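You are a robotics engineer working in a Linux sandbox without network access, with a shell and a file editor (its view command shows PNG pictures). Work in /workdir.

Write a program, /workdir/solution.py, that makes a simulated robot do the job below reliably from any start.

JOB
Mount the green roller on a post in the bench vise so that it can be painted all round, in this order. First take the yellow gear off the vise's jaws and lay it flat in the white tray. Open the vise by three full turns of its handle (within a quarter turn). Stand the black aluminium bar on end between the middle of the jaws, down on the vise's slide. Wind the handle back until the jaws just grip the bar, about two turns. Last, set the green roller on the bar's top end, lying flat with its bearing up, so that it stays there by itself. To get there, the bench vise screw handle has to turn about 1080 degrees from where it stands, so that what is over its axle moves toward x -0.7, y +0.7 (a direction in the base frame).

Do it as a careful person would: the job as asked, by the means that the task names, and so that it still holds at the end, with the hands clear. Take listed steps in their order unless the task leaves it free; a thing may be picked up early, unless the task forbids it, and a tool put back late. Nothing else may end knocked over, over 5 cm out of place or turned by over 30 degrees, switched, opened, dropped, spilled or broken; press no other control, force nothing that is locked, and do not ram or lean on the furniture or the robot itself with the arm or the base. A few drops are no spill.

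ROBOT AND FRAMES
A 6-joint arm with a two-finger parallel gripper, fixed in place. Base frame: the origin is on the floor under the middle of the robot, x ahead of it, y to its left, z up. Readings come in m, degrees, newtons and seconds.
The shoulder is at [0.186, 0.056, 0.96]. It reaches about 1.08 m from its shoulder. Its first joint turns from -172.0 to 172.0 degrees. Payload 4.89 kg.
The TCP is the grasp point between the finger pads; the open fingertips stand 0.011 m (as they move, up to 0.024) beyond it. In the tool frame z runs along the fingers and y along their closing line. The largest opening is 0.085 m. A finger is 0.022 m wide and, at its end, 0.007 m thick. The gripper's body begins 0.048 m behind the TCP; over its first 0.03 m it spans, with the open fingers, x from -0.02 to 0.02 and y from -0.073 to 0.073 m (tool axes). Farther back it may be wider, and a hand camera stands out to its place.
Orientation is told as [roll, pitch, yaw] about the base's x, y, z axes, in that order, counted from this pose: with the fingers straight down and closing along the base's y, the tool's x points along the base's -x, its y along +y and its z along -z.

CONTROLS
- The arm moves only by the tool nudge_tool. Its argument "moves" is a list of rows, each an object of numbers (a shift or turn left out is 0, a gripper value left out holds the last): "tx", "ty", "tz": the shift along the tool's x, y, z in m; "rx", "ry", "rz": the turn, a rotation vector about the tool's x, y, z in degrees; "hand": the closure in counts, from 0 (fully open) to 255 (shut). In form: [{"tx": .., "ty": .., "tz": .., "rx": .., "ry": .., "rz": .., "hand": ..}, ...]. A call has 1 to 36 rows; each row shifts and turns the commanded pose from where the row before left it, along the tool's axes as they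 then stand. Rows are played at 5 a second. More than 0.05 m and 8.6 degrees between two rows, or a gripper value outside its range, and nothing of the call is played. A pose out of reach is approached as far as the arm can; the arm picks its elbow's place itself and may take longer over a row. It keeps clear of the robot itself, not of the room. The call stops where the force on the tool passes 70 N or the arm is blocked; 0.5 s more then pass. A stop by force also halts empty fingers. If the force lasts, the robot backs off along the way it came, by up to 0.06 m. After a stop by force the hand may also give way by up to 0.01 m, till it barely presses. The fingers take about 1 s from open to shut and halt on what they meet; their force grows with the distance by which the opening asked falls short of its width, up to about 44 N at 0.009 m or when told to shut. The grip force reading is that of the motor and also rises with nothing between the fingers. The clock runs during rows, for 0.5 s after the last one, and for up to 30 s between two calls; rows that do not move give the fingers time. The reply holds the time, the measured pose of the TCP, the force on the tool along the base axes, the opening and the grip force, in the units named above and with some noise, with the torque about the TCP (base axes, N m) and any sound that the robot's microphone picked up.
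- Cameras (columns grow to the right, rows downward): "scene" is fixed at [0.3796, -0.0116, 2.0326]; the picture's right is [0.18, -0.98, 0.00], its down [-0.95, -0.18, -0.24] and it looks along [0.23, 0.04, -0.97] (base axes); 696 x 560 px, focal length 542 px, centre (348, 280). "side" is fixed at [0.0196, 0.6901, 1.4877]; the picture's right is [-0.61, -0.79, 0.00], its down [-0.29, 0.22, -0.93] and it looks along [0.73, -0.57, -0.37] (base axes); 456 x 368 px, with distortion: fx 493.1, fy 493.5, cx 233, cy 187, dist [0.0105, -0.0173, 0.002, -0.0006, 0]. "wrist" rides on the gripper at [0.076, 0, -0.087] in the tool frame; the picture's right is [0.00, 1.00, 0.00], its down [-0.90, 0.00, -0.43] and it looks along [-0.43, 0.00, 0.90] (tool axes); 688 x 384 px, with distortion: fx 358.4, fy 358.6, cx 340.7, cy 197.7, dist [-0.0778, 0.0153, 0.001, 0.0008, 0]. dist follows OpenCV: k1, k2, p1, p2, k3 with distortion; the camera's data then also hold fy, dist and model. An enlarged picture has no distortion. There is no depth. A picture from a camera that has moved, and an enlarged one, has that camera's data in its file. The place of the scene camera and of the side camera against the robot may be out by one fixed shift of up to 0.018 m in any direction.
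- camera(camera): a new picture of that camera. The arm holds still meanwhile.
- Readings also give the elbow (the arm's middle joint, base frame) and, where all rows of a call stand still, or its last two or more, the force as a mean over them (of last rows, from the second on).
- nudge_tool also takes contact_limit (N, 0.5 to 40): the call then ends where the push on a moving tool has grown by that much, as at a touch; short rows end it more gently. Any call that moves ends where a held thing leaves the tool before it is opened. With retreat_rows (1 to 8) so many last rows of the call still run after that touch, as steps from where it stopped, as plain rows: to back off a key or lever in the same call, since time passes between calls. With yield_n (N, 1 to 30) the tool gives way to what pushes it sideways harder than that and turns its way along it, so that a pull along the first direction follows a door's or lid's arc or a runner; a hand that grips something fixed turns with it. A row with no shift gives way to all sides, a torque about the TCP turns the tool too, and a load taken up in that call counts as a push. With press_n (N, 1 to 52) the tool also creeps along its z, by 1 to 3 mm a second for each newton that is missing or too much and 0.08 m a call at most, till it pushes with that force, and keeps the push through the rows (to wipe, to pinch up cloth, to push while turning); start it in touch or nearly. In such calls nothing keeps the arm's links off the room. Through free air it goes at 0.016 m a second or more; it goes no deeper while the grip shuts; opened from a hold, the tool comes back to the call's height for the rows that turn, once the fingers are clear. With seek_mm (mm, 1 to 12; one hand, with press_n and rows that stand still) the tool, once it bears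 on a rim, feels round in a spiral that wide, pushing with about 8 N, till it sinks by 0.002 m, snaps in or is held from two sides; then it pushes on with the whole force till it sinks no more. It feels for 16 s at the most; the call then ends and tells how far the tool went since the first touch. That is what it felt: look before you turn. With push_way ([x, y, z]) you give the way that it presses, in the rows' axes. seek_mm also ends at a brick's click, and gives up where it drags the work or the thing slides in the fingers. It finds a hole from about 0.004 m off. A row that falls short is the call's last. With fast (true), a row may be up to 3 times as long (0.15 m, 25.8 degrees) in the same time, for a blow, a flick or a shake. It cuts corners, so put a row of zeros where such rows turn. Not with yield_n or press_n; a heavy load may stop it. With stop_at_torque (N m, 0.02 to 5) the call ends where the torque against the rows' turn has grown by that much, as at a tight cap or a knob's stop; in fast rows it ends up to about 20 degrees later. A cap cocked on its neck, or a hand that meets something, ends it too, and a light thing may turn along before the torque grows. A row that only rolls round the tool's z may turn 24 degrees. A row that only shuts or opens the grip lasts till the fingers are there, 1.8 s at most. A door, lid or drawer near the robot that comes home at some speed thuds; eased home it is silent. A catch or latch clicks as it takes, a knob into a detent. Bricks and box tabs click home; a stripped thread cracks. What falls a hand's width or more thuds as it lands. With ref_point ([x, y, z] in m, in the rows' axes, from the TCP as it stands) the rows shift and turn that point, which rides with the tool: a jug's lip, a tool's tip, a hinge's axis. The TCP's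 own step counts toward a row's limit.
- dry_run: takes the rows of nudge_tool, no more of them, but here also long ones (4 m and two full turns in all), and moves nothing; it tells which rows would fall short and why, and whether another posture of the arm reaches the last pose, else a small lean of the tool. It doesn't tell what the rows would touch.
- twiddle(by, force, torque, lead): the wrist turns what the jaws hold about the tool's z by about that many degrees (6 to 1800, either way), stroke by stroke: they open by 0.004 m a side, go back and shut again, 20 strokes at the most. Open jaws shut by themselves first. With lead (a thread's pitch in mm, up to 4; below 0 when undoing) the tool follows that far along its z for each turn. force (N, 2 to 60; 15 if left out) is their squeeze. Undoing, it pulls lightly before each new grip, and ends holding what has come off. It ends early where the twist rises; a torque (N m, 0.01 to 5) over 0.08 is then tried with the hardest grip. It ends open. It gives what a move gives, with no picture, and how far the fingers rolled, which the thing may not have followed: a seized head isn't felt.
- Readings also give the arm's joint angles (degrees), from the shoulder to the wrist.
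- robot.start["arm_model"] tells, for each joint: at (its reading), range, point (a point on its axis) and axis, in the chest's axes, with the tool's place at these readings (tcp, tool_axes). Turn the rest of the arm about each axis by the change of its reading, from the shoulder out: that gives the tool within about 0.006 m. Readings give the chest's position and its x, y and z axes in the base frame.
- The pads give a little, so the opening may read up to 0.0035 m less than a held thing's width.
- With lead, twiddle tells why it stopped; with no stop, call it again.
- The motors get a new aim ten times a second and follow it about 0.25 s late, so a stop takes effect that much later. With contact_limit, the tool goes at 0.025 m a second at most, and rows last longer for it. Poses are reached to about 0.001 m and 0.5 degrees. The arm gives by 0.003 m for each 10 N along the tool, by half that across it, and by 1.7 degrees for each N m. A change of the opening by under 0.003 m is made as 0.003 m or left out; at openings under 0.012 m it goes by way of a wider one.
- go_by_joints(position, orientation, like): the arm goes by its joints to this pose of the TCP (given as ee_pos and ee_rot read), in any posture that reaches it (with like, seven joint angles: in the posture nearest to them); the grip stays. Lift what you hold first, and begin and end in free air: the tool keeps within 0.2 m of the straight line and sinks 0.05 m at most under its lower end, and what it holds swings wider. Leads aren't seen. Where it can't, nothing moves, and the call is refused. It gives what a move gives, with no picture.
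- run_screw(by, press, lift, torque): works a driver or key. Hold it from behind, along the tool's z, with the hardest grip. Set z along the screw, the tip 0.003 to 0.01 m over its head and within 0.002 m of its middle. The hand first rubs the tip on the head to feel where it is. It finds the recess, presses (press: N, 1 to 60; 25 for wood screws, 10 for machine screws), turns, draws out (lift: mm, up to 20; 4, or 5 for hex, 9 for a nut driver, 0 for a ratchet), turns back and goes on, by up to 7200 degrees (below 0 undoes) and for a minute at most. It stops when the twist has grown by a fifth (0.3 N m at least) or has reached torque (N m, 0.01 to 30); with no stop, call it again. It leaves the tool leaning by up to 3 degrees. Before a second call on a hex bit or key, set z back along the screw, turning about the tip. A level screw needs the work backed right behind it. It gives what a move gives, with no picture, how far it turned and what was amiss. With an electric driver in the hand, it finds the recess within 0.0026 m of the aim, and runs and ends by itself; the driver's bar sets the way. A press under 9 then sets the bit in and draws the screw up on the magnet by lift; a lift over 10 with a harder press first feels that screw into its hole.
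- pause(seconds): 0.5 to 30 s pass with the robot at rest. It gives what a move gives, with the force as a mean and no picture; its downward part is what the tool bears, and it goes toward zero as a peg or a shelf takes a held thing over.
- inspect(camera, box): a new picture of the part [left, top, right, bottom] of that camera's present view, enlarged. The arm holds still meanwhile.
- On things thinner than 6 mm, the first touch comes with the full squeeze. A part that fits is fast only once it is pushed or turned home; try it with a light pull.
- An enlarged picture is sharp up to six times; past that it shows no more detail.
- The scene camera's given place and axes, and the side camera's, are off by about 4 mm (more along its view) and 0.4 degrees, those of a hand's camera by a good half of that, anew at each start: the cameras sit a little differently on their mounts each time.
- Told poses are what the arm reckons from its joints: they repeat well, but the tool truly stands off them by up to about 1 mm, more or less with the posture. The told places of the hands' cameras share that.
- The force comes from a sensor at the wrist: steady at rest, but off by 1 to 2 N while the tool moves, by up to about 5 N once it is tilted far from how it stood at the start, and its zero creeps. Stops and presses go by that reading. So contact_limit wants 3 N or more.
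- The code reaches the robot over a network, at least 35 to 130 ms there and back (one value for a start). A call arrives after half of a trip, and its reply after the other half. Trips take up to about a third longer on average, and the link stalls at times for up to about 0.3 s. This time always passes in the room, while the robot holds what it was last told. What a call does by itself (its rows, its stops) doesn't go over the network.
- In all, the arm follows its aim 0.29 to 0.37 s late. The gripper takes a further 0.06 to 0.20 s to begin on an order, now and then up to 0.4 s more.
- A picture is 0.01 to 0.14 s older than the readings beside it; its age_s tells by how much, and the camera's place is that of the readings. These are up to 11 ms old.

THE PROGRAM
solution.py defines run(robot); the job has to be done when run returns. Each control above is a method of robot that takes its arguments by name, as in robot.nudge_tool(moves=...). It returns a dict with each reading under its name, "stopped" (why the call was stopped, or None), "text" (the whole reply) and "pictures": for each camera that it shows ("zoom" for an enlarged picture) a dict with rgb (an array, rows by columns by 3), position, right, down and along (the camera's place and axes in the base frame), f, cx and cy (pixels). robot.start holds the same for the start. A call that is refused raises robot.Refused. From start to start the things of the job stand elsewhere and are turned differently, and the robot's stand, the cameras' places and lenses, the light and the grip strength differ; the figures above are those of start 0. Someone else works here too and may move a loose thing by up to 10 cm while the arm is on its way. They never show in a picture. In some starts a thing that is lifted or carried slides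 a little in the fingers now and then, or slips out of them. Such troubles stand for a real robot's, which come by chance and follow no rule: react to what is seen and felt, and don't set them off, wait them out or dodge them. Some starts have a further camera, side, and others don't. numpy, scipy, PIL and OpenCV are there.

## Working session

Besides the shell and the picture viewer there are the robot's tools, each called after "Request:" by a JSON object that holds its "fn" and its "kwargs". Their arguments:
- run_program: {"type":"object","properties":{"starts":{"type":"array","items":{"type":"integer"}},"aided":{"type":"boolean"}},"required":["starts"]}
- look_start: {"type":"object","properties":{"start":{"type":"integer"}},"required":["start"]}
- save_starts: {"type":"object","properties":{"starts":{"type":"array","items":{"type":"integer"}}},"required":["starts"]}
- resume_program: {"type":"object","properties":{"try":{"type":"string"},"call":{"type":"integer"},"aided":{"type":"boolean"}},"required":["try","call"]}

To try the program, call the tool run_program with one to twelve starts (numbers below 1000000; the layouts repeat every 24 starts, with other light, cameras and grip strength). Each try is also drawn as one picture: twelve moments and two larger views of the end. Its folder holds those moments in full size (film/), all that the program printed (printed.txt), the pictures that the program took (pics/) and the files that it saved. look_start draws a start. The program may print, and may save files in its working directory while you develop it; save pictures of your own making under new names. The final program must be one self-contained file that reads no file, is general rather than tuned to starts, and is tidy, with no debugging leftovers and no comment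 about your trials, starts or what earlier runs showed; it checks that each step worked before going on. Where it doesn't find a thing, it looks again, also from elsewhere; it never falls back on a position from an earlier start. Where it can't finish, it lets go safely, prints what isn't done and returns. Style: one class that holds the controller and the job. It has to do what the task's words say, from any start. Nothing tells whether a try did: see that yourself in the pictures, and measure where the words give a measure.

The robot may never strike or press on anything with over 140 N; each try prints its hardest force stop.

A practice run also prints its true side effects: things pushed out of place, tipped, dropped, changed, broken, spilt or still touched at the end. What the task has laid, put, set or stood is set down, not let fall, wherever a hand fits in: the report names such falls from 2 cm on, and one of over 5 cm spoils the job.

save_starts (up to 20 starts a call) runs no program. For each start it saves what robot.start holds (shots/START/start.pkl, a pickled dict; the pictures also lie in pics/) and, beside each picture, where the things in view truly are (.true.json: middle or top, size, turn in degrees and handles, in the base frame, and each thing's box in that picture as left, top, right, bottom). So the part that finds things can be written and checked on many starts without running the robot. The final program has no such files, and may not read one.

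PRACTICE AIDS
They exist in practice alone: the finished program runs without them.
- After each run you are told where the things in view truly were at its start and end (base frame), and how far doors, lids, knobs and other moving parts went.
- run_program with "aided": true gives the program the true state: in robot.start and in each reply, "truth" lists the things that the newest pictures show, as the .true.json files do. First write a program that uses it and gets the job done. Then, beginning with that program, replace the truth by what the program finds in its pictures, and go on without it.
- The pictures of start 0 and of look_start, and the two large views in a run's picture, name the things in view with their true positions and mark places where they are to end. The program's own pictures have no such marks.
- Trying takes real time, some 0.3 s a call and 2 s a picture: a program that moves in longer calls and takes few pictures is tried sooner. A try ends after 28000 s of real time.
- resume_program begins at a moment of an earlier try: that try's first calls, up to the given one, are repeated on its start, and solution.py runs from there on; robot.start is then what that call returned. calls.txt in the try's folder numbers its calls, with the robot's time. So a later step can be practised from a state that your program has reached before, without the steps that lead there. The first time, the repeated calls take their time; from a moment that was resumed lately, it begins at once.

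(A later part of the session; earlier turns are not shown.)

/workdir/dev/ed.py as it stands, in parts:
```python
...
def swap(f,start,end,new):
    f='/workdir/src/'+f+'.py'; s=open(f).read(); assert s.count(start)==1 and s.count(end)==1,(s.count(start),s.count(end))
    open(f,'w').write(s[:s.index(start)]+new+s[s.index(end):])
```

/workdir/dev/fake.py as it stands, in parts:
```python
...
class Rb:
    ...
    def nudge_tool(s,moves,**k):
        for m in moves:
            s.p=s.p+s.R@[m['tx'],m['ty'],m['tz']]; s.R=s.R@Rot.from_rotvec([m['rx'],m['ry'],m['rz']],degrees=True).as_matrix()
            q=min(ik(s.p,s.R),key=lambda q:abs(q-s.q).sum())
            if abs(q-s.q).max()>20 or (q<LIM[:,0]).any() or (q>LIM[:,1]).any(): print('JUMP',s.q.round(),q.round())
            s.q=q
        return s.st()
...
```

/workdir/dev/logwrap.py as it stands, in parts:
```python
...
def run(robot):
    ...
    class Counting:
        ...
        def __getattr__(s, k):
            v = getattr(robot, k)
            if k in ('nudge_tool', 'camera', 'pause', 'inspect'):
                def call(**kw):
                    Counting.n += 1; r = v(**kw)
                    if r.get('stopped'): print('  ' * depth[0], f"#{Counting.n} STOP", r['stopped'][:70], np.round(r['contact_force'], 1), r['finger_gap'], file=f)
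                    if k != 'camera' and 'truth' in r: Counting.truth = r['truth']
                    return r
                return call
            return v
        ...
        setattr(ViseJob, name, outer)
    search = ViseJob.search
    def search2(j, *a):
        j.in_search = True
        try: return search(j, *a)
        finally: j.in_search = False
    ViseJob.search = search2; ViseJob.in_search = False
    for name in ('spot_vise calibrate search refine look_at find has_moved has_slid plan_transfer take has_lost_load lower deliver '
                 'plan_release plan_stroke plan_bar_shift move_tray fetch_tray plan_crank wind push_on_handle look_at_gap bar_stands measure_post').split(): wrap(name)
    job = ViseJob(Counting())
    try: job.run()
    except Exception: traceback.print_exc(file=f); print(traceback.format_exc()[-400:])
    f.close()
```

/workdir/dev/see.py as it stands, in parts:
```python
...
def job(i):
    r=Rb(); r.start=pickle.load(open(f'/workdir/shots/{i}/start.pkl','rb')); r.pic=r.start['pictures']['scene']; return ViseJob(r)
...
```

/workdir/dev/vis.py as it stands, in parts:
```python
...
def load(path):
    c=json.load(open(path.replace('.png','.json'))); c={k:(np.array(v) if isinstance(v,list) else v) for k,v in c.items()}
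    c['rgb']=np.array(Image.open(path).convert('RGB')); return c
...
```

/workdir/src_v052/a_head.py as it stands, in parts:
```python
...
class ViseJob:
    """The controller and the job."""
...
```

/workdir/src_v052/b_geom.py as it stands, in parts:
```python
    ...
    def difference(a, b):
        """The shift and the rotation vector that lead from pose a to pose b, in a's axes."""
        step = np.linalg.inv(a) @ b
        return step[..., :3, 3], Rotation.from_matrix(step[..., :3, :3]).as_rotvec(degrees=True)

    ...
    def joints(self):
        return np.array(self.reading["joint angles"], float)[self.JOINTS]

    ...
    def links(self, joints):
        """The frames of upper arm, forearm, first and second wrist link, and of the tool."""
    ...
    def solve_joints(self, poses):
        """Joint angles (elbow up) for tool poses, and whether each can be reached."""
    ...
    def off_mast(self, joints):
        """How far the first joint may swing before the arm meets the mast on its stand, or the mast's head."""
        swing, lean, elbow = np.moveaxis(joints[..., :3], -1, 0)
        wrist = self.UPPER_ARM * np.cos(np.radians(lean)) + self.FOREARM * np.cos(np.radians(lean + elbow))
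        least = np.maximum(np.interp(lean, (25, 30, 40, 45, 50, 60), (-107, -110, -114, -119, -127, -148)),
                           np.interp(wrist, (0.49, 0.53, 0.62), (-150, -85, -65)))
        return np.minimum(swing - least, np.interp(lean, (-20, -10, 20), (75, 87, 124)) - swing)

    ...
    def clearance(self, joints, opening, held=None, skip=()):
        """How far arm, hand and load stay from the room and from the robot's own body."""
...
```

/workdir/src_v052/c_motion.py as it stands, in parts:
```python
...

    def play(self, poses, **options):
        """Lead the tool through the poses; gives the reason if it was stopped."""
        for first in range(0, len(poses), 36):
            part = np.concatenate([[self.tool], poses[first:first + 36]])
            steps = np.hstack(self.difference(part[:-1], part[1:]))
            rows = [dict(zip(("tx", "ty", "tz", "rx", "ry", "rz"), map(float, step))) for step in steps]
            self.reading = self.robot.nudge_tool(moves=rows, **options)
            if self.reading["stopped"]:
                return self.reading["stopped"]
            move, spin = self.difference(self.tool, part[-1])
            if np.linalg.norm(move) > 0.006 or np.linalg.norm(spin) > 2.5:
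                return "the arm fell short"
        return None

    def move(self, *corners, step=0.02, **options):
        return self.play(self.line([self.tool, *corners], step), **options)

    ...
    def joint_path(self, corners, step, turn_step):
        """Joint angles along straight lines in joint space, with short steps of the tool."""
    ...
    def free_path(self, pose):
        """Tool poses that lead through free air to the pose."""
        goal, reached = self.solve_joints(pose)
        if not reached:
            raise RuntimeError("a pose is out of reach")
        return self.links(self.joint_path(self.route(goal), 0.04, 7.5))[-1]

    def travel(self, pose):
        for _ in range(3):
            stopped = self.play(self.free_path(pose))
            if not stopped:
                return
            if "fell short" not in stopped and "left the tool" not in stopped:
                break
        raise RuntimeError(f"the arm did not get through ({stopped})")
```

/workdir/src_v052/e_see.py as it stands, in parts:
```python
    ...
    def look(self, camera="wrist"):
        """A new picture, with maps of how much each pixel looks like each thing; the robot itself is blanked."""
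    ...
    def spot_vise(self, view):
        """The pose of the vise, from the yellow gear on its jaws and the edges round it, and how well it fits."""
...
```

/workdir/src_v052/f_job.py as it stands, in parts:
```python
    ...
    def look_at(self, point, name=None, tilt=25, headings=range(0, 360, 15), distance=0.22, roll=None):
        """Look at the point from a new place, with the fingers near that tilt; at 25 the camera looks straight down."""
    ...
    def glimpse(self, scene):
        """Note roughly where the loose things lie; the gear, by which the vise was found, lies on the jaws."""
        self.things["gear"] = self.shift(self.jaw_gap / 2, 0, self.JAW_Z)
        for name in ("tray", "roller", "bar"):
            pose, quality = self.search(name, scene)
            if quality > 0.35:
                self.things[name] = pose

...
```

```bash
cd /workdir && cat dev/see.py dev/fake.py; cat dev/ed.py; grep -rl "fell short" runs/*/printed.txt | head -20
```

```text
import pickle,json,sys,time,glob,os
src=''.join(open(f'/workdir/src/{n}.py').read() for n in ('a_head','b_geom','c_motion','d_plan','e_see','f_job'))
exec(src)
from PIL import Image
np.set_printoptions(precision=4,suppress=True,linewidth=200)
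class Rb:
    def camera(s,camera): return {'pictures':{camera:s.pic}}
def truth(i):
    d={x['name']:x for x in json.load(open(f'/workdir/shots/{i%24}/pics/000_scene.true.json'))['things']}
    h=d['bench vise screw handle']; yaw=np.degrees(np.arctan2(h['axis'][1],h['axis'][0])); j=ViseJob
    V=j.shift(*h['pivot'][:2])@j.turn(2,yaw)@j.shift(-0.0823); I=np.linalg.inv(V); P=lambda p,z,y:I@j.shift(p[0],p[1],z)@j.turn(2,y)
    return V,{'gear':P(d['printed gear']['centre'],1.042,0),'roller':P(d['printed roller']['centre'],.885,0),'bar':P(d['profile offcut']['centre'],.895,d['profile offcut']['yaw']),'tray':P(d['flake tray']['top'],.885,d['flake tray']['yaw']+90)}
def job(i):
    r=Rb(); r.start=pickle.load(open(f'/workdir/shots/{i}/start.pkl','rb')); r.pic=r.start['pictures']['scene']; return ViseJob(r)
def wrist(j,path,gap=.085):
    c=json.load(open(path.replace('.png','.json'))); c['rgb']=np.array(Image.open(path).convert('RGB')); j.robot.pic=c
    r,dn,al,p=(np.array(c[k]) for k in ('right','down','along','position'))
    z=-0.431*dn+0.902*al; z/=np.linalg.norm(z); R=np.c_[np.cross(r,z),r,z]
    j.reading=dict(j.reading,ee_pos=p-R@j.CAMERA_AT,ee_rot=Rotation.from_matrix(R@np.diag([-1,1,-1])).as_euler('xyz',degrees=True),finger_gap=gap)
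    return j.look()
def err(j,a,b,period=360): return np.r_[1000*(a[:3,3]-b[:3,3]),j.wrap(j.yaw(a)-j.yaw(b),period)].round(1)
def draw(j,view,rows,scale=1):
    im=np.array(view['rgb']).copy(); im[np.isnan(view['maps']['vise'])]//=2
    for p in j.project(view,rows): cv2.circle(im,(int(p[0]*8),int(p[1]*8)),6,(255,0,0),-1,cv2.LINE_AA,3)
    return cv2.resize(im,None,fx=scale,fy=scale,interpolation=cv2.INTER_AREA)
SHOTS=sorted(int(os.path.basename(d)) for d in glob.glob('/workdir/shots/*'))
def calibrated(run):
    i=int(run.split('start')[1]); j=job(i); T,th=truth(i); V,q=j.spot_vise(j.look('scene')); j.vise=V
    fs=sorted(glob.glob(run+'/pics/*_wrist.png')); vs=[wrist(j,f) for f in fs[2:5]]
    j.vise=V@j.spot_vise(vs[0])[0]; j.calibrate(vs); return j,T,th,fs,vs
import pickle,json,sys
exec(open('solution.py').read())
class Rb:
    def __init__(s,i):
        s.start=pickle.load(open(f'shots/{i}/start.pkl','rb')); s.start['truth']=json.load(open(f'shots/{i}/pics/000_scene.true.json'))['things']
        s.p=np.array(s.start['ee_pos']); s.R=rpy2R(s.start['ee_rot']); s.q=np.array(s.start['joint angles'])[[0,1,3,4,5,6]]
    def st(s):
        d=dict(s.start); d['ee_pos']=s.p; d['ee_rot']=Rot.from_matrix(s.R@R0).as_euler('xyz',degrees=True); d['joint angles']=np.insert(s.q,2,0); return d
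    def nudge_tool(s,moves,**k):
        for m in moves:
            s.p=s.p+s.R@[m['tx'],m['ty'],m['tz']]; s.R=s.R@Rot.from_rotvec([m['rx'],m['ry'],m['rz']],degrees=True).as_matrix()
            q=min(ik(s.p,s.R),key=lambda q:abs(q-s.q).sum())
            if abs(q-s.q).max()>20 or (q<LIM[:,0]).any() or (q>LIM[:,1]).any(): print('JUMP',s.q.round(),q.round())
            s.q=q
        return s.st()
    def camera(s,**k): return s.st()
    inspect=pause=camera
run(Rb(int(sys.argv[1])))
def sub(f,a,b):
    f='/workdir/src/'+f+'.py'; s=open(f).read(); assert s.count(a)==1,(f,a,s.count(a)); open(f,'w').write(s.replace(a,b))
def swap(f,start,end,new):
    f='/workdir/src/'+f+'.py'; s=open(f).read(); assert s.count(start)==1 and s.count(end)==1,(s.count(start),s.count(end))
    open(f,'w').write(s[:s.index(start)]+new+s[s.index(end):])
runs/034_start106/printed.txt
runs/053_start172/printed.txt
```

```bash
cd /workdir && cat > dev/s172.py <<'E'
import sys; sys.path.insert(0,'/workdir/dev')
from see import *
for i in (172,4,28):
    j=job(i); print(i,j.joints,j.off_mast(j.joints),j.reading['ee_pos'],j.shoulder)
    sc=j.look('scene'); j.vise,q=j.spot_vise(sc); j.glimpse(sc)
    class Stop(Exception): pass
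    def play(poses,**k):
        q=j.solve_joints(poses)[0]
        print(np.c_[q,j.off_mast(q),(j.vise@poses)[:,:3,3]].round(2)); raise Stop
    j.play=play
    roll=np.copysign(110,j.joints[5])
    try: j.look_at((-0.05,0,1.0),'gear',15,distance=.29,roll=roll)
    except Stop: pass
E
python3 dev/s172.py; cat runs/034_start106/printed.txt; python3 - <<'E'
import pickle,glob,numpy as np
for f in sorted(glob.glob('/workdir/shots/*/start.pkl'),key=lambda s:int(s.split('/')[3])):
    s=pickle.load(open(f,'rb')); print(f.split('/')[3],s['joint angles'],s['ee_pos'],s['pictures']['scene']['position'])
E
```

```text
172 [-113.7   -6.5   85.5   79.    90.  -113.7] -6.700000000000003 [0.007, -0.4538, 1.2148] [ 0.06   -0.0001  0.9601]
[[-110.73   -3.93   82.54   78.83   90.8  -113.26   -3.73    0.02   -0.47    1.22]
 [-107.76   -1.35   79.57   78.67   91.61 -112.82   -0.76    0.04   -0.49    1.22]
 [-104.79    1.22   76.61   78.5    92.41 -112.39    2.21    0.05   -0.51    1.23]
 [-101.82    3.79   73.64   78.33   93.21 -111.95    5.18    0.07   -0.53    1.23]
 [ -98.85    6.36   70.68   78.17   94.02 -111.51    8.15    0.09   -0.55    1.23]
 [ -95.88    8.94   67.72   78.     94.82 -111.07   11.12    0.12   -0.56    1.23]
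 [ -92.91   11.51   64.75   77.83   95.62 -110.63   14.09    0.14   -0.58    1.23]
 [ -89.94   14.08   61.79   77.67   96.43 -110.19   17.06    0.17   -0.59    1.23]
 [ -86.97   16.65   58.83   77.5    97.23 -109.76   20.03    0.2    -0.6     1.23]
 [ -84.     19.23   55.86   77.33   98.03 -109.32   23.      0.23   -0.61    1.23]
 [ -81.03   21.8    52.9    77.17   98.83 -108.88   25.97    0.26   -0.62    1.22]
 [ -78.06   24.37   49.93   77.     99.64 -108.44   28.94    0.29   -0.63    1.22]
 [ -75.09   26.94   46.97   76.83  100.44 -108.     33.07    0.32   -0.64    1.22]
 [ -72.12   29.52   44.01   76.67  101.24 -107.56   37.58    0.36   -0.64    1.21]
 [ -69.16   32.09   41.04   76.5   102.05 -107.13   41.68    0.39   -0.64    1.2 ]
 [ -66.19   34.66   38.08   76.33  102.85 -106.69   45.68    0.43   -0.64    1.2 ]
 [ -63.22   37.23   35.11   76.17  103.65 -106.25   49.68    0.46   -0.63    1.19]
 [ -60.25   39.81   32.15   76.    104.46 -105.81   53.68    0.5    -0.62    1.18]]
4 [-70.1  -4.9  68.1  63.2  90.  -70.1] -0.6979437403093414 [0.3268, -0.3437, 1.3182] [0.0599 0.0001 0.9598]
[[ -69.14   -0.51   64.64   64.55   91.44  -73.74    1.18    0.34   -0.38    1.31]
 [ -68.19    3.89   61.18   65.9    92.88  -77.37    3.63    0.35   -0.41    1.31]
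 [ -67.23    8.28   57.72   67.26   94.32  -81.01    6.64    0.37   -0.44    1.3 ]
 [ -66.28   12.67   54.25   68.61   95.76  -84.65   10.21    0.39   -0.47    1.29]
 [ -65.32   17.07   50.79   69.96   97.21  -88.29   14.33    0.4    -0.5     1.28]
 [ -64.37   21.46   47.33   71.31   98.65  -91.92   18.99    0.42   -0.53    1.26]
 [ -63.41   25.85   43.87   72.67  100.09  -95.56   40.54    0.44   -0.55    1.25]
 [ -62.46   30.24   40.41   74.02  101.53  -99.2    47.64    0.46   -0.58    1.23]
 [ -61.5    34.64   36.95   75.37  102.97 -102.83   50.35    0.48   -0.6     1.2 ]
 [ -60.55   39.03   33.48   76.72  104.41 -106.47   53.06    0.5    -0.62    1.18]]
28 [-76.6  -8.   83.3  75.2  90.  -76.6] 24.102304324831707 [0.2875, -0.3771, 1.2388] [0.0599 0.     0.9599]
[[ -74.68   -2.91   77.98   75.4    91.62  -79.71   17.75    0.3    -0.41    1.24]
 [ -72.76    2.18   72.66   75.6    93.23  -82.82   16.84    0.32   -0.44    1.25]
 [ -70.84    7.27   67.34   75.8    94.85  -85.94   21.38    0.34   -0.47    1.25]
 [ -68.92   12.37   62.03   76.     96.46  -89.05   31.33    0.37   -0.5     1.24]
 [ -67.01   17.46   56.71   76.2    98.08  -92.16   39.99    0.39   -0.53    1.24]
 [ -65.09   22.55   51.39   76.4    99.69  -95.27   41.91    0.42   -0.55    1.23]
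 [ -63.17   27.64   46.07   76.6   101.31  -98.39   45.42    0.45   -0.57    1.21]
 [ -61.25   32.73   40.75   76.8   102.92 -101.5    49.84    0.48   -0.59    1.2 ]
 [ -59.33   37.82   35.43   77.    104.54 -104.61   53.8     0.51   -0.61    1.18]]
Traceback (most recent call last):
  File "solution.py", line 1437, in run
    if lay(*target): round_of_looks(1); j.rise()
                     ~~~~~~~~~~~~~~^^^
  File "solution.py", line 1420, in round_of_looks
    j.set_hand(j.widest(grasp, 'bar')); j.travel(j.shift(z=.035) @ grasp); j.look(); note('above')
                                        ~~~~~~~~^^^^^^^^^^^^^^^^^^^^^^^^^
  File "solution.py", line 461, in travel
    raise RuntimeError(f"the arm did not get through ({stopped})")
RuntimeError: the arm did not get through (the arm fell short)

9 
0 [-66.1, -6.2, 0.0, 71.5, 65.4, 90.0, -66.1] [0.3487, -0.3212, 1.3042] [ 0.3796 -0.0116  2.0326]
1 [-67.7, -16.6, 0.0, 76.0, 59.4, 89.9, -67.8] [0.3044, -0.2415, 1.3248] [ 0.3897 -0.0993  1.9615]
2 [11.0, -19.3, 0.0, 82.2, 63.0, 90.1, 11.0] [0.338, 0.1903, 1.2978] [0.751  0.2909 1.9803]
3 [9.2, -17.3, 0.0, 76.0, 58.8, 90.0, 9.4] [0.3437, 0.1817, 1.3273] [0.198  0.2902 1.987 ]
4 [-70.1, -4.9, 0.0, 68.1, 63.2, 90.0, -70.1] [0.3268, -0.3437, 1.3182] [ 0.1217 -0.486   2.2634]
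5 [-86.9, -9.1, 0.0, 84.4, 75.4, 90.0, -86.8] [0.2162, -0.4046, 1.2371] [ 0.2917 -0.252   1.9994]
6 [-3.6, -18.8, 0.0, 78.7, 59.9, 89.8, -3.6] [0.3701, 0.1157, 1.317] [ 0.3973 -0.1606  1.996 ]
7 [-14.3, -10.6, 0.0, 81.7, 71.1, 90.0, -14.3] [0.4734, 0.0328, 1.263] [0.2662 0.2702 1.9866]
8 [47.1, -8.2, 0.0, 71.1, 62.8, 90.0, 47.1] [0.2257, 0.3756, 1.3177] [0.3206 0.2802 2.0022]
9 [-26.5, -18.9, 0.0, 78.3, 59.4, 90.0, -26.5] [0.388, -0.0138, 1.3193] [ 0.4061 -0.2541  1.9709]
10 [94.6, -0.3, 0.0, 73.5, 73.2, 90.0, 94.5] [-0.1115, 0.4609, 1.2559] [0.1118 0.3857 1.9975]
11 [-14.4, -18.3, 0.0, 76.6, 58.3, 89.9, -14.3] [0.3841, 0.0555, 1.3277] [ 0.3955 -0.2662  1.9811]
12 [-105.5, 0.4, 0.0, 79.0, 79.4, 90.0, -105.4] [0.0589, -0.506, 1.215] [ 0.4934 -0.3032  2.0443]
13 [-30.8, -3.8, 0.0, 79.4, 75.5, 90.0, -30.9] [0.5165, -0.1158, 1.2397] [ 0.7907 -0.2547  1.985 ]
14 [-36.5, -10.4, 0.0, 81.9, 71.5, 90.1, -36.6] [0.4573, -0.1277, 1.2606] [ 0.7536 -0.2766  2.0005]
15 [-33.2, -10.8, 0.0, 83.0, 72.2, 90.0, -33.3] [0.4628, -0.1035, 1.2555] [0.3895 0.3073 2.0808]
16 [-108.3, -4.4, 0.0, 83.6, 79.2, 90.0, -108.2] [0.0449, -0.4718, 1.2148] [ 0.3357 -0.2954  2.039 ]
17 [-62.3, -9.9, 0.0, 80.2, 70.3, 90.0, -62.3] [0.3627, -0.2888, 1.2686] [ 0.0978 -0.5647  1.9643]
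18 [-64.8, -7.3, 0.0, 75.5, 68.1, 90.0, -64.9] [0.3554, -0.3141, 1.2851] [ 0.3508 -0.6528  2.0037]
19 [-7.3, -6.4, 0.0, 83.3, 76.8, 90.1, -7.2] [0.5074, 0.0776, 1.2292] [ 0.3264 -0.5735  2.0868]
20 [-54.0, -19.0, 0.0, 80.9, 61.9, 89.9, -54.1] [0.3492, -0.1698, 1.3047] [ 0.3683 -0.2272  2.0238]
21 [-113.8, 9.2, 0.0, 69.5, 78.6, 90.0, -113.8] [-0.0406, -0.5588, 1.2146] [ 0.317  -0.1634  2.0199]
22 [-24.4, -3.9, 0.0, 80.0, 76.1, 90.0, -24.4] [0.5266, -0.0643, 1.2362] [ 0.4566 -0.205   2.0479]
23 [-112.3, -3.8, 0.0, 83.1, 79.3, 90.0, -112.3] [0.0098, -0.4738, 1.2148] [ 0.377  -0.1948  2.0481]
24 [6.8, -10.2, 0.0, 82.0, 72.0, 89.8, 7.0] [0.4388, 0.1816, 1.2593] [0.4061 0.0965 2.0144]
25 [-71.5, -15.6, 0.0, 73.8, 58.2, 90.0, -71.5] [0.288, -0.2597, 1.3339] [ 0.3544 -0.3218  2.0119]
26 [-28.3, -18.6, 0.0, 77.2, 58.6, 90.0, -28.3] [0.3869, -0.0241, 1.3251] [ 0.4208 -0.0173  1.9402]
27 [38.5, -15.0, 0.0, 74.9, 59.8, 90.0, 38.5] [0.2337, 0.3094, 1.3252] [0.2884 0.0587 2.3003]
28 [-76.6, -8.0, 0.0, 83.3, 75.2, 90.0, -76.6] [0.2875, -0.3771, 1.2388] [ 0.4792 -0.4251  2.0016]
29 [-91.4, -5.7, 0.0, 79.4, 73.7, 90.0, -91.4] [0.1836, -0.4373, 1.251] [ 0.3229 -0.2866  2.0149]
30 [-47.3, -9.5, 0.0, 79.8, 70.3, 89.9, -47.3] [0.4294, -0.202, 1.2694] [ 0.363  -0.266   1.9359]
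31 [56.1, -14.1, 0.0, 77.1, 62.9, 89.9, 56.1] [0.1411, 0.3613, 1.3084] [0.3421 0.1574 1.985 ]
32 [19.2, -15.7, 0.0, 72.8, 57.1, 89.9, 19.2] [0.3126, 0.2301, 1.3403] [0.33   0.3586 2.0239]
33 [-57.1, -14.3, 0.0, 85.8, 71.5, 90.0, -57.0] [0.372, -0.2352, 1.2537] [ 0.4469 -0.2961  1.9455]
43 [-104.6, -4.9, 0.0, 84.1, 79.2, 90.0, -104.6] [0.076, -0.4682, 1.2149] [ 0.29   -0.5952  2.0034]
67 [-76.5, -18.6, 0.0, 84.6, 66.0, 90.0, -76.4] [0.2656, -0.2826, 1.2796] [ 0.3259 -0.5639  2.0235]
172 [-113.7, -6.5, 0.0, 85.5, 79.0, 90.0, -113.7] [0.007, -0.4538, 1.2148] [ 0.3439 -0.4626  2.0436]
1003 [-114.4, -3.4, 0.0, 82.7, 79.3, 90.0, -114.4] [-0.008, -0.4741, 1.2152] [ 0.268  -0.504   2.0393]
1004 [-99.0, -5.8, 0.0, 84.8, 79.1, 90.0, -99.0] [0.123, -0.4579, 1.2151] [ 0.5815 -0.0643  2.0139]
1005 [-78.6, -12.3, 0.0, 82.9, 70.6, 90.0, -78.6] [0.2661, -0.3451, 1.2634] [ 0.5658 -0.667   2.0295]
1006 [-70.3, -16.9, 0.0, 77.5, 60.6, 89.9, -70.3] [0.2937, -0.2544, 1.3173] [ 0.6783 -0.503   2.0508]
1007 [-91.1, -5.9, 0.0, 79.9, 74.1, 90.0, -91.1] [0.1858, -0.436, 1.2483] [ 0.4277 -0.2376  2.0266]
1008 [-25.4, -10.9, 0.0, 82.7, 71.9, 90.0, -25.4] [0.4718, -0.0475, 1.2576] [0.8517 0.0225 2.044 ]
1009 [-32.3, -11.5, 0.0, 86.1, 74.7, 90.0, -32.3] [0.4641, -0.0971, 1.2384] [ 0.3877 -0.2263  2.0373]
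1010 [4.3, -17.0, 0.0, 74.5, 57.5, 90.0, 4.3] [0.3554, 0.1564, 1.3353] [0.3772 0.0179 1.9573]
```

```bash
cd /workdir && cat > dev/probe2.py <<'E'


def run(robot):
    np.set_printoptions(precision=2, suppress=True, linewidth=200)
    j = ViseJob(robot)
    print('start', j.joints, j.off_mast(j.joints))
    def rows(poses):
        part = np.concatenate([[j.tool], poses]); steps = np.hstack(j.difference(part[:-1], part[1:]))
        return [dict(zip(("tx", "ty", "tz", "rx", "ry", "rz"), map(float, s))) for s in steps]
    for d in ([3, 2.6, -3, -.2, .8, .4], [3, 0, 0, 0, 0, 0], [3, -2.5, 3, 0, 0, 0], [0, 2.6, -3, 0, 0, 0], [0, -2.6, 3, 0, 0, 0], [-3, 0, 0, 0, 0, 0]):
        q = j.joints + np.arange(1, 7)[:, None] * np.array(d)
        r = robot.dry_run(moves=rows(j.links(q)[-1]))
        print(d, r['text'][:420].replace('\n', ' | '))
    q = j.joints + np.arange(1, 7)[:, None] * np.array([3, 2.6, -3, -.2, .8, .4])
    r = robot.nudge_tool(moves=rows(j.links(q)[-1])); j.reading = r
    print(r['text'][:900]); print(j.joints)
E
cat src/a_head.py src/b_geom.py src/c_motion.py src/d_plan.py src/e_see.py src/f_job.py dev/probe2.py > solution.py
```

```text
(no output)
```

Request:
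{"fn": "run_program", "kwargs": {"starts": [172,1003]}}

```text
start 172: the program ran to its end; ended at 1 s after 7 calls; force stops 0; side effects: none; picture: runs/055_start172/film.png
truly, at the start (base frame, m): printed gear middle [0.474, -0.658, 1.051], turned -135.0 degrees; flake tray top [0.968, -0.16, 0.889], turned 152.0 degrees; bench vise screw handle middle [0.411, -0.713, 0.927], turned to 360.0 degrees (shut -1080.0, open 5400.0); profile offcut middle [0.673, -0.462, 0.895], turned 144.0 degrees; bench vise jaws top [0.468, -0.656, 0.977], turned -135.0 degrees; printed roller middle [0.82, -0.311, 0.893], turned -135.0 degrees
truly, at the end (base frame, m): printed gear middle [0.474, -0.658, 1.051], turned -135.0 degrees; flake tray top [0.968, -0.16, 0.889], turned 152.0 degrees; bench vise screw handle middle [0.411, -0.713, 0.927], turned to 360.0 degrees (shut -1080.0, open 5400.0); profile offcut middle [0.673, -0.462, 0.895], turned 144.0 degrees; bench vise jaws top [0.468, -0.656, 0.977], turned -135.0 degrees; printed roller middle [0.82, -0.311, 0.893], turned -135.0 degrees
truly, parts that move: bench vise screw handle turns from -1080 (shut) to 5400 (open) degrees: 360 at the start, 360 to 360 on the way, 360 at the end
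start [-113.7   -6.5   85.5   79.    90.  -113.7] -6.700000000000003
[3, 2.6, -3, -0.2, 0.8, 0.4] would fall short: row 1, 2, 3, 4 (row 1: the arm would meet the robot's body; short by 0.018 m and 2.0 degrees; another posture of the arm reaches the last pose)
[3, 0, 0, 0, 0, 0] would fall short: row 1, 2, 3, 4, 5, 6 (row 1: the arm would meet the robot's body; short by 0.018 m and 2.0 degrees; another posture of the arm reaches the last pose)
[3, -2.5, 3, 0, 0, 0] would fall short: row 1, 2, 3, 4, 5, 6 (row 1: the arm would meet the robot's body; short by 0.034 m and 3.0 degrees; another posture of the arm reaches the last pose)
[0, 2.6, -3, 0, 0, 0] every row is in reach
[0, -2.6, 3, 0, 0, 0] would fall short: row 1, 2, 3, 4, 5, 6 (row 1: the arm would meet the robot's body; short by 0.021 m and 0.0 degrees; no clear posture reaches the last pose from here; it does with the tool turned by [-11.0, 11.0, 0.0] degrees about the base axes)
[-3, 0, 0, 0, 0, 0] would fall short: row 1, 2, 3, 4, 5, 6 (row 1: the arm would meet the robot's body; short by 0.024 m and 3.0 degrees; no clear posture reaches the last pose from here)
time: 1.2
ee_pos: [0.0109, -0.4586, 1.2161]
ee_rot: [0.0, 0.0, 0.5]
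contact_force: [-0.3, 0.4, 0.7]
moment: [-0.08, 0.0, 0.01]
finger_gap: 0.0851
finger_force: 0.1
joint angles: [-113.0, -5.9, 0.0, 84.8, 78.9, 90.0, -113.5]
elbow: [0.0831, 0.0369, 1.3831]
out of reach, approached as far as the arm can: row 1 (row 1: the arm would meet the robot's body; short by 0.018 m and 2.0 degrees)
joints allow a turn about the tool's z of: [280.0, -60.0]
chest position: [0.0, -0.0001, 0.9601]
chest axes: [[1.0, 0.0, 0.0], [0.0, 1.0, 0.0], [0.0, 0.0, 1.0]]
[-113.    -5.9   84.8   78.9   90.  -113.5]

start 1003: the program ran to its end; ended at 2 s after 7 calls; force stops 0; side effects: none; picture: runs/055_start1003/film.png
truly, at the start (base frame, m): printed gear middle [0.27, -0.8, 1.051], turned -180.0 degrees; flake tray top [0.964, -0.796, 0.889], turned -65.0 degrees; bench vise screw handle middle [0.187, -0.795, 0.927], turned to 360.0 degrees (shut -1080.0, open 5400.0); profile offcut middle [0.635, -0.776, 0.895], turned -139.0 degrees; bench vise jaws top [0.267, -0.795, 0.977], turned -180.0 degrees; printed roller middle [0.76, -0.8, 0.893], turned -180.0 degrees
truly, at the end (base frame, m): printed gear middle [0.27, -0.8, 1.051], turned -180.0 degrees; flake tray top [0.964, -0.796, 0.889], turned -65.0 degrees; bench vise screw handle middle [0.187, -0.795, 0.927], turned to 360.0 degrees (shut -1080.0, open 5400.0); profile offcut middle [0.635, -0.776, 0.895], turned -139.0 degrees; printed roller middle [0.76, -0.8, 0.893], turned -180.0 degrees; bench vise jaw middle [0.294, -0.795, 0.965], slid to 0.004 (shut -0.012, open 0.06)
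truly, parts that move: bench vise screw handle turns from -1080 (shut) to 5400 (open) degrees: 360 at the start, 360 to 360 on the way, 360 at the end; bench vise jaw slides from -12 (shut) to 60 (open) mm: 4 at the start, 4 to 4 on the way, 4 at the end
start [-114.4   -3.4   82.7   79.3   90.  -114.4] -7.400000000000006
[3, 2.6, -3, -0.2, 0.8, 0.4] every row is in reach
[3, 0, 0, 0, 0, 0] every row is in reach
[3, -2.5, 3, 0, 0, 0] every row is in reach
[0, 2.6, -3, 0, 0, 0] would fall short: row 1 (row 1: the arm would meet the robot's body; short by 0.013 m and 0.0 degrees; another posture of the arm reaches the last pose)
[0, -2.6, 3, 0, 0, 0] would fall short: row 2, 3, 4, 5, 6 (row 2: the arm would meet the robot's body; short by 0.02 m and 0.0 degrees; no clear posture reaches the last pose from here; it does with the tool turned by [0.0, 15.0, 1.0] degrees about the base axes)
[-3, 0, 0, 0, 0, 0] would fall short: row 1, 2, 3, 4, 5, 6 (row 1: the arm would meet the robot's body; short by 0.025 m and 3.0 degrees; no clear posture reaches the last pose from here)
time: 2.4
ee_pos: [0.1087, -0.5857, 1.2249]
ee_rot: [0.9, 4.7, 15.7]
contact_force: [0.1, 0.3, -0.2]
moment: [-0.06, 0.0, 0.0]
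finger_gap: 0.0853
finger_force: 0.0
joint angles: [-96.4, 12.3, 0.0, 64.5, 77.8, 94.7, -112.1]
elbow: [0.0569, -0.0911, 1.375]
joints allow a turn about the tool's z of: [280.0, -60.0]
chest position: [-0.0001, 0.0001, 0.9599]
chest axes: [[1.0, 0.0001, 0.0], [-0.0001, 1.0, 0.0], [0.0, 0.0, 1.0]]
[ -96.4   12.3   64.5   77.8   94.7 -112.1]
```

```bash
cd /workdir && cat > dev/probe2.py <<'E'


def run(robot):
    np.set_printoptions(precision=2, suppress=True, linewidth=200)
    j = ViseJob(robot)
    print('start', j.joints, j.off_mast(j.joints))
    def rows(poses):
        part = np.concatenate([[j.tool], poses]); steps = np.hstack(j.difference(part[:-1], part[1:]))
        return [dict(zip(("tx", "ty", "tz", "rx", "ry", "rz"), map(float, s))) for s in steps]
    q0 = j.joints
    swings = np.arange(-134, -89, 2)
    print('swings', swings[0], swings[-1])
    for lean in np.arange(-14, 31, 4):
        s = ''
        for swing in swings:
            q = np.array([swing, lean, q0[1] + q0[2] - lean, q0[3], 90, q0[5]])
            t = robot.dry_run(moves=rows(j.links(q[None])[-1]))['text']
            s += '.' if 'every row' in t else 'a' if 'another posture' in t else 'X'
        print(f'{lean:4d}', s)
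    r = robot.dry_run(moves=rows(j.links(q[None])[-1])); print({k: (v if k != 'pictures' else 0) for k, v in r.items()})
    q[0] = -140; r = robot.dry_run(moves=rows(j.links(q[None])[-1])); print({k: (v if k != 'pictures' else 0) for k, v in r.items()})
E
cat src/a_head.py src/b_geom.py src/c_motion.py src/d_plan.py src/e_see.py src/f_job.py dev/probe2.py > solution.py
```

```text
(no output)
```

Request:
{"fn": "run_program", "kwargs": {"starts": [172,1003]}}

```text
start 172: the program ran to its end; ended at 15 s after 278 calls; force stops 0; side effects: none; picture: runs/056_start172/film.png
truly, at the start (base frame, m): printed gear middle [0.474, -0.658, 1.051], turned -135.0 degrees; flake tray top [0.968, -0.16, 0.889], turned 152.0 degrees; bench vise screw handle middle [0.411, -0.713, 0.927], turned to 360.0 degrees (shut -1080.0, open 5400.0); profile offcut middle [0.673, -0.462, 0.895], turned 144.0 degrees; bench vise jaws top [0.468, -0.656, 0.977], turned -135.0 degrees; printed roller middle [0.82, -0.311, 0.893], turned -135.0 degrees
truly, at the end (base frame, m): printed gear middle [0.474, -0.658, 1.051], turned -135.0 degrees; flake tray top [0.968, -0.16, 0.889], turned 152.0 degrees; bench vise screw handle middle [0.411, -0.713, 0.927], turned to 360.0 degrees (shut -1080.0, open 5400.0); profile offcut middle [0.673, -0.462, 0.895], turned 144.0 degrees; bench vise jaws top [0.468, -0.656, 0.977], turned -135.0 degrees; printed roller middle [0.82, -0.311, 0.893], turned -135.0 degrees
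truly, parts that move: bench vise screw handle turns from -1080 (shut) to 5400 (open) degrees: 360 at the start, 360 to 360 on the way, 360 at the end
start [-113.7   -6.5   85.5   79.    90.  -113.7] -6.700000000000003
swings -134 -90
 -14 XXXXXXXXXXXXXXaaaaaaaaa
 -10 XXXXXXXXXXXXXaaaaaaaaaa
  -6 XXXXXXXXXX.Xaaaaaaaaaaa
  -2 XXXXXXXXXX.......aaaaaa
   2 XXXXXXXXXX............a
   6 XXXXXXXXXX.............
  10 XXXXXXXXXX.............
  14 XXXXXXXXXXX............
  18 XXXXXXXXXXXXX..........
  22 XXXXXXXXXXXXX..........
  26 XXXXXXXXXXXXaa.........
  30 XXXXXXXXXXXXaa.........
{'stopped': None, 'text': 'every row is in reach', 'every row is in reach': '', 'pictures': 0}
{'stopped': None, 'text': "would fall short: row 1 (row 1: the arm would meet the robot's body; short by 0.409 m and 26.0 degrees; no clear posture reaches the last pose from here; it does with the tool turned by [-7.0, -13.0, 0.0] degrees about the base axes)", 'would fall short': "row 1 (row 1: the arm would meet the robot's body; short by 0.409 m and 26.0 degrees; no clear posture reaches the last pose from here; it does with the tool turned by [-7.0, -13.0, 0.0] degrees about the base axes)", 'pictures': 0}

start 1003: the program ran to its end; ended at 22 s after 278 calls; force stops 0; side effects: none; picture: runs/056_start1003/film.png
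truly, at the start (base frame, m): printed gear middle [0.27, -0.8, 1.051], turned -180.0 degrees; flake tray top [0.964, -0.796, 0.889], turned -65.0 degrees; bench vise screw handle middle [0.187, -0.795, 0.927], turned to 360.0 degrees (shut -1080.0, open 5400.0); profile offcut middle [0.635, -0.776, 0.895], turned -139.0 degrees; bench vise jaws top [0.267, -0.795, 0.977], turned -180.0 degrees; printed roller middle [0.76, -0.8, 0.893], turned -180.0 degrees
truly, at the end (base frame, m): printed gear middle [0.27, -0.8, 1.051], turned -180.0 degrees; flake tray top [0.964, -0.796, 0.889], turned -65.0 degrees; bench vise screw handle middle [0.187, -0.795, 0.927], turned to 360.0 degrees (shut -1080.0, open 5400.0); profile offcut middle [0.635, -0.776, 0.895], turned -139.0 degrees; bench vise jaws top [0.267, -0.795, 0.977], turned -180.0 degrees; printed roller middle [0.76, -0.8, 0.893], turned -180.0 degrees
truly, parts that move: bench vise screw handle turns from -1080 (shut) to 5400 (open) degrees: 360 at the start, 360 to 360 on the way, 360 at the end
start [-114.4   -3.4   82.7   79.3   90.  -114.4] -7.400000000000006
swings -134 -90
 -14 XXXXXXXXXXXXXXa........
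 -10 XXXXXXXXXXXXX..........
  -6 XXXXXXXXXX.............
  -2 XXXXXXXXXX.............
   2 XXXXXXXXXX.............
   6 XXXXXXXXXX.............
  10 XXXXXXXXXX.............
  14 XXXXXXXXXXX............
  18 XXXXXXXXXXXXX..........
  22 XXXXXXXXXXXXX..........
  26 XXXXXXXXXXXXaa.........
  30 XXXXXXXXXXXXaa.........
{'stopped': None, 'text': 'every row is in reach', 'every row is in reach': '', 'pictures': 0}
{'stopped': None, 'text': "would fall short: row 1 (row 1: the arm would meet the robot's body; short by 0.378 m and 24.0 degrees; no clear posture reaches the last pose from here; it does with the tool turned by [-6.0, -14.0, 0.0] degrees about the base axes)", 'would fall short': "row 1 (row 1: the arm would meet the robot's body; short by 0.378 m and 24.0 degrees; no clear posture reaches the last pose from here; it does with the tool turned by [-6.0, -14.0, 0.0] degrees about the base axes)", 'pictures': 0}
```

```bash
cd /workdir && python3 - <<'E'
import sys; sys.path.insert(0,'dev')
from ed import *
swap('c_motion','    def play(self','    def move(self','''    def rows(self, poses):
        """The rows that lead the tool from where it stands through the poses."""
        poses = np.concatenate([[self.tool], poses])
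        steps = np.hstack(self.difference(poses[:-1], poses[1:]))
        return [dict(zip(("tx", "ty", "tz", "rx", "ry", "rz"), map(float, step))) for step in steps]

    def play(self, poses, **options):
        """Lead the tool through the poses; gives the reason if it was stopped."""
        for first in range(0, len(poses), 36):
            part = poses[first:first + 36]
            self.reading = self.robot.nudge_tool(moves=self.rows(part), **options)
            if self.reading["stopped"]:
                return self.reading["stopped"]
            move, spin = self.difference(self.tool, part[-1])
            if np.linalg.norm(move) > 0.006 or np.linalg.norm(spin) > 2.5:
                return "the arm fell short"
        return None

''')
s=open('src/c_motion.py').read()
s=s[:s.index('    def travel(self')]+'''    def step_aside(self, pose):
        """Make a short move after which the robot's own body no longer bars the arm's way to the pose."""
        goal = self.solve_joints(pose)[0]
        for size, swing, lean in itertools.product((8, 16), (0, 1, -1), (1, 0, -1)):
            aside = self.joints + size * np.array([swing, lean, -lean, 0, 0, 0])
            step, onward = (self.joint_path(ends, 0.04, 7.5) for ends in ([self.joints, aside], [aside, goal]))
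            if self.clearance(step, self.opening, self.held).min() > 0.015:
                poses = self.links(np.vstack([step, onward]))[-1]
                if "fall short" not in self.robot.dry_run(moves=self.rows(poses[:36]))["text"]:
                    self.play(poses[:len(step)])
                    return

    def travel(self, pose):
        for _ in range(4):
            stopped = self.play(self.free_path(pose))
            if not stopped:
                return
            if "fell short" in stopped:
                self.step_aside(pose)
            elif "left the tool" not in stopped:
                break
        raise RuntimeError(f"the arm did not get through ({stopped})")
'''
open('src/c_motion.py','w').write(s)
E
sed -i "s/if k in ('nudge_tool', 'camera', 'pause', 'inspect')/if k in ('nudge_tool', 'camera', 'pause', 'inspect', 'dry_run')/; s/'plan_release plan_stroke/'step_aside plan_release plan_stroke/" dev/logwrap.py; grep -n "step_aside\|dry_run" dev/logwrap.py | cut -c1-120; cat dev/brief.py
```

```text
20:            if k in ('nudge_tool', 'camera', 'pause', 'inspect', 'dry_run'):
52:                 'step_aside plan_release plan_stroke plan_bar_shift move_tray fetch_tray plan_crank wind push_on_han
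import sys,re,glob
sys.path.insert(0,'/workdir/dev')
from see import *
for run in sorted(glob.glob(f'/workdir/runs/{sys.argv[1]}_start*'),key=lambda r:int(r.split('start')[1])):
    i=int(run.split('start')[1]); L=open(run+'/log.txt').read().split('\n'); T=truth(i)[0]; out=[f'== {i}']
    push=[]
    for l in L:
        m=re.search(r'calibrate -> (\S+) vise P\[\s*(\S+)\s+(\S+).*t0.0 (\S+)',l)
        if m: out.append(f"cal {float(m[1]):.2f} err {float(m[2])-1000*T[0,3]:.1f},{float(m[3])-1000*T[1,3]:.1f},{ViseJob.wrap(float(m[4])-ViseJob.yaw(T)):.1f}")
        m=re.search(r'push_on_handle -> \[(.*)\] ang (\S+)',l)
        if m: push.append([*map(float,m[1].split()),float(m[2])])
        m=re.search(r'measure_post .*, (\S+)\)',l)
        if m: out.append(f'post{float(m[1]):.2f}')
        m=re.search(r'look_at_gap -> (\S+)',l)
        if m: out.append(f'gap{1000*float(m[1]):.1f}')
        m=re.search(r'has_moved (\w+) -> True',l)
        if m: out.append('MOVED-'+m[1])
        if 'has_slid -> True' in l: out.append('slid')
        m=re.search(r'#(\d+).*has_lost_load -> True',l)
        if m: out.append('LOST#'+m[1])
        m=re.search(r'lower .*-> (\w+) dz (\S+)',l)
        if m: out.append(f'dz{m[2]}'+('' if m[1]=='True' else '!'))
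        m=re.search(r'take (\w+) ->',l)
        if m: out.append('|'+m[1])
        if 'STOP' in l and 'changed by as much' not in l and 'left the tool' not in l: out.append('['+l.strip()[:70]+']')
        if 'bar_stands -> False' in l: out.append('NOTSTANDING')
    if push:
        push=np.array(push); push=((push[:,:3]-np.median(push[:5,:3],0))*ViseJob.turn(0,push[:,3])[:,:3,1]).sum(1)[5:]
    print(*out, '\n     push',*np.round(push,1))
```

Request:
{"fn": "save_starts", "kwargs": {"starts": [2020,2044,2068,2092,2116,2140,2164,2188,2028,2052,2076,2100,2032,2056,2080,2104,2037,2061,2085,2109]}}

```text
shots/2020: start.pkl, pics/000_scene.true.json, pics/000_wrist.true.json, pics/000_side.true.json
shots/2044: start.pkl, pics/000_scene.true.json, pics/000_wrist.true.json, pics/000_side.true.json
shots/2068: start.pkl, pics/000_scene.true.json, pics/000_wrist.true.json, pics/000_side.true.json
shots/2092: start.pkl, pics/000_scene.true.json, pics/000_wrist.true.json, pics/000_side.true.json
shots/2116: start.pkl, pics/000_scene.true.json, pics/000_wrist.true.json, pics/000_side.true.json
shots/2140: start.pkl, pics/000_scene.true.json, pics/000_wrist.true.json, pics/000_side.true.json
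shots/2164: start.pkl, pics/000_scene.true.json, pics/000_wrist.true.json, pics/000_side.true.json
shots/2188: start.pkl, pics/000_scene.true.json, pics/000_wrist.true.json, pics/000_side.true.json
shots/2028: start.pkl, pics/000_scene.true.json, pics/000_wrist.true.json, pics/000_side.true.json
shots/2052: start.pkl, pics/000_scene.true.json, pics/000_wrist.true.json, pics/000_side.true.json
shots/2076: start.pkl, pics/000_scene.true.json, pics/000_wrist.true.json, pics/000_side.true.json
shots/2100: start.pkl, pics/000_scene.true.json, pics/000_wrist.true.json, pics/000_side.true.json
shots/2032: start.pkl, pics/000_scene.true.json, pics/000_wrist.true.json, pics/000_side.true.json
shots/2056: start.pkl, pics/000_scene.true.json, pics/000_wrist.true.json, pics/000_side.true.json
shots/2080: start.pkl, pics/000_scene.true.json, pics/000_wrist.true.json, pics/000_side.true.json
shots/2104: start.pkl, pics/000_scene.true.json, pics/000_wrist.true.json, pics/000_side.true.json
shots/2037: start.pkl, pics/000_scene.true.json, pics/000_wrist.true.json, pics/000_side.true.json
shots/2061: start.pkl, pics/000_scene.true.json, pics/000_wrist.true.json, pics/000_side.true.json
shots/2085: start.pkl, pics/000_scene.true.json, pics/000_wrist.true.json, pics/000_side.true.json
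shots/2109: start.pkl, pics/000_scene.true.json, pics/000_wrist.true.json, pics/000_side.true.json
```

Request:
{"fn": "save_starts", "kwargs": {"starts": [2039,2063,2087,2111,2026,2050,2074,2098,2021,2045,2069,2093,2035,2059,2083,2107,2033,2057,2024,2048]}}

```text
shots/2039: start.pkl, pics/000_scene.true.json, pics/000_wrist.true.json, pics/000_side.true.json
shots/2063: start.pkl, pics/000_scene.true.json, pics/000_wrist.true.json, pics/000_side.true.json
shots/2087: start.pkl, pics/000_scene.true.json, pics/000_wrist.true.json, pics/000_side.true.json
shots/2111: start.pkl, pics/000_scene.true.json, pics/000_wrist.true.json, pics/000_side.true.json
shots/2026: start.pkl, pics/000_scene.true.json, pics/000_wrist.true.json, pics/000_side.true.json
shots/2050: start.pkl, pics/000_scene.true.json, pics/000_wrist.true.json, pics/000_side.true.json
shots/2074: start.pkl, pics/000_scene.true.json, pics/000_wrist.true.json, pics/000_side.true.json
shots/2098: start.pkl, pics/000_scene.true.json, pics/000_wrist.true.json, pics/000_side.true.json
shots/2021: start.pkl, pics/000_scene.true.json, pics/000_wrist.true.json, pics/000_side.true.json
shots/2045: start.pkl, pics/000_scene.true.json, pics/000_wrist.true.json, pics/000_side.true.json
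shots/2069: start.pkl, pics/000_scene.true.json, pics/000_wrist.true.json, pics/000_side.true.json
shots/2093: start.pkl, pics/000_scene.true.json, pics/000_wrist.true.json, pics/000_side.true.json
shots/2035: start.pkl, pics/000_scene.true.json, pics/000_wrist.true.json, pics/000_side.true.json
shots/2059: start.pkl, pics/000_scene.true.json, pics/000_wrist.true.json, pics/000_side.true.json
shots/2083: start.pkl, pics/000_scene.true.json, pics/000_wrist.true.json, pics/000_side.true.json
shots/2107: start.pkl, pics/000_scene.true.json, pics/000_wrist.true.json, pics/000_side.true.json
shots/2033: start.pkl, pics/000_scene.true.json, pics/000_wrist.true.json, pics/000_side.true.json
shots/2057: start.pkl, pics/000_scene.true.json, pics/000_wrist.true.json, pics/000_side.true.json
shots/2024: start.pkl, pics/000_scene.true.json, pics/000_wrist.true.json, pics/000_side.true.json
shots/2048: start.pkl, pics/000_scene.true.json, pics/000_wrist.true.json, pics/000_side.true.json
```

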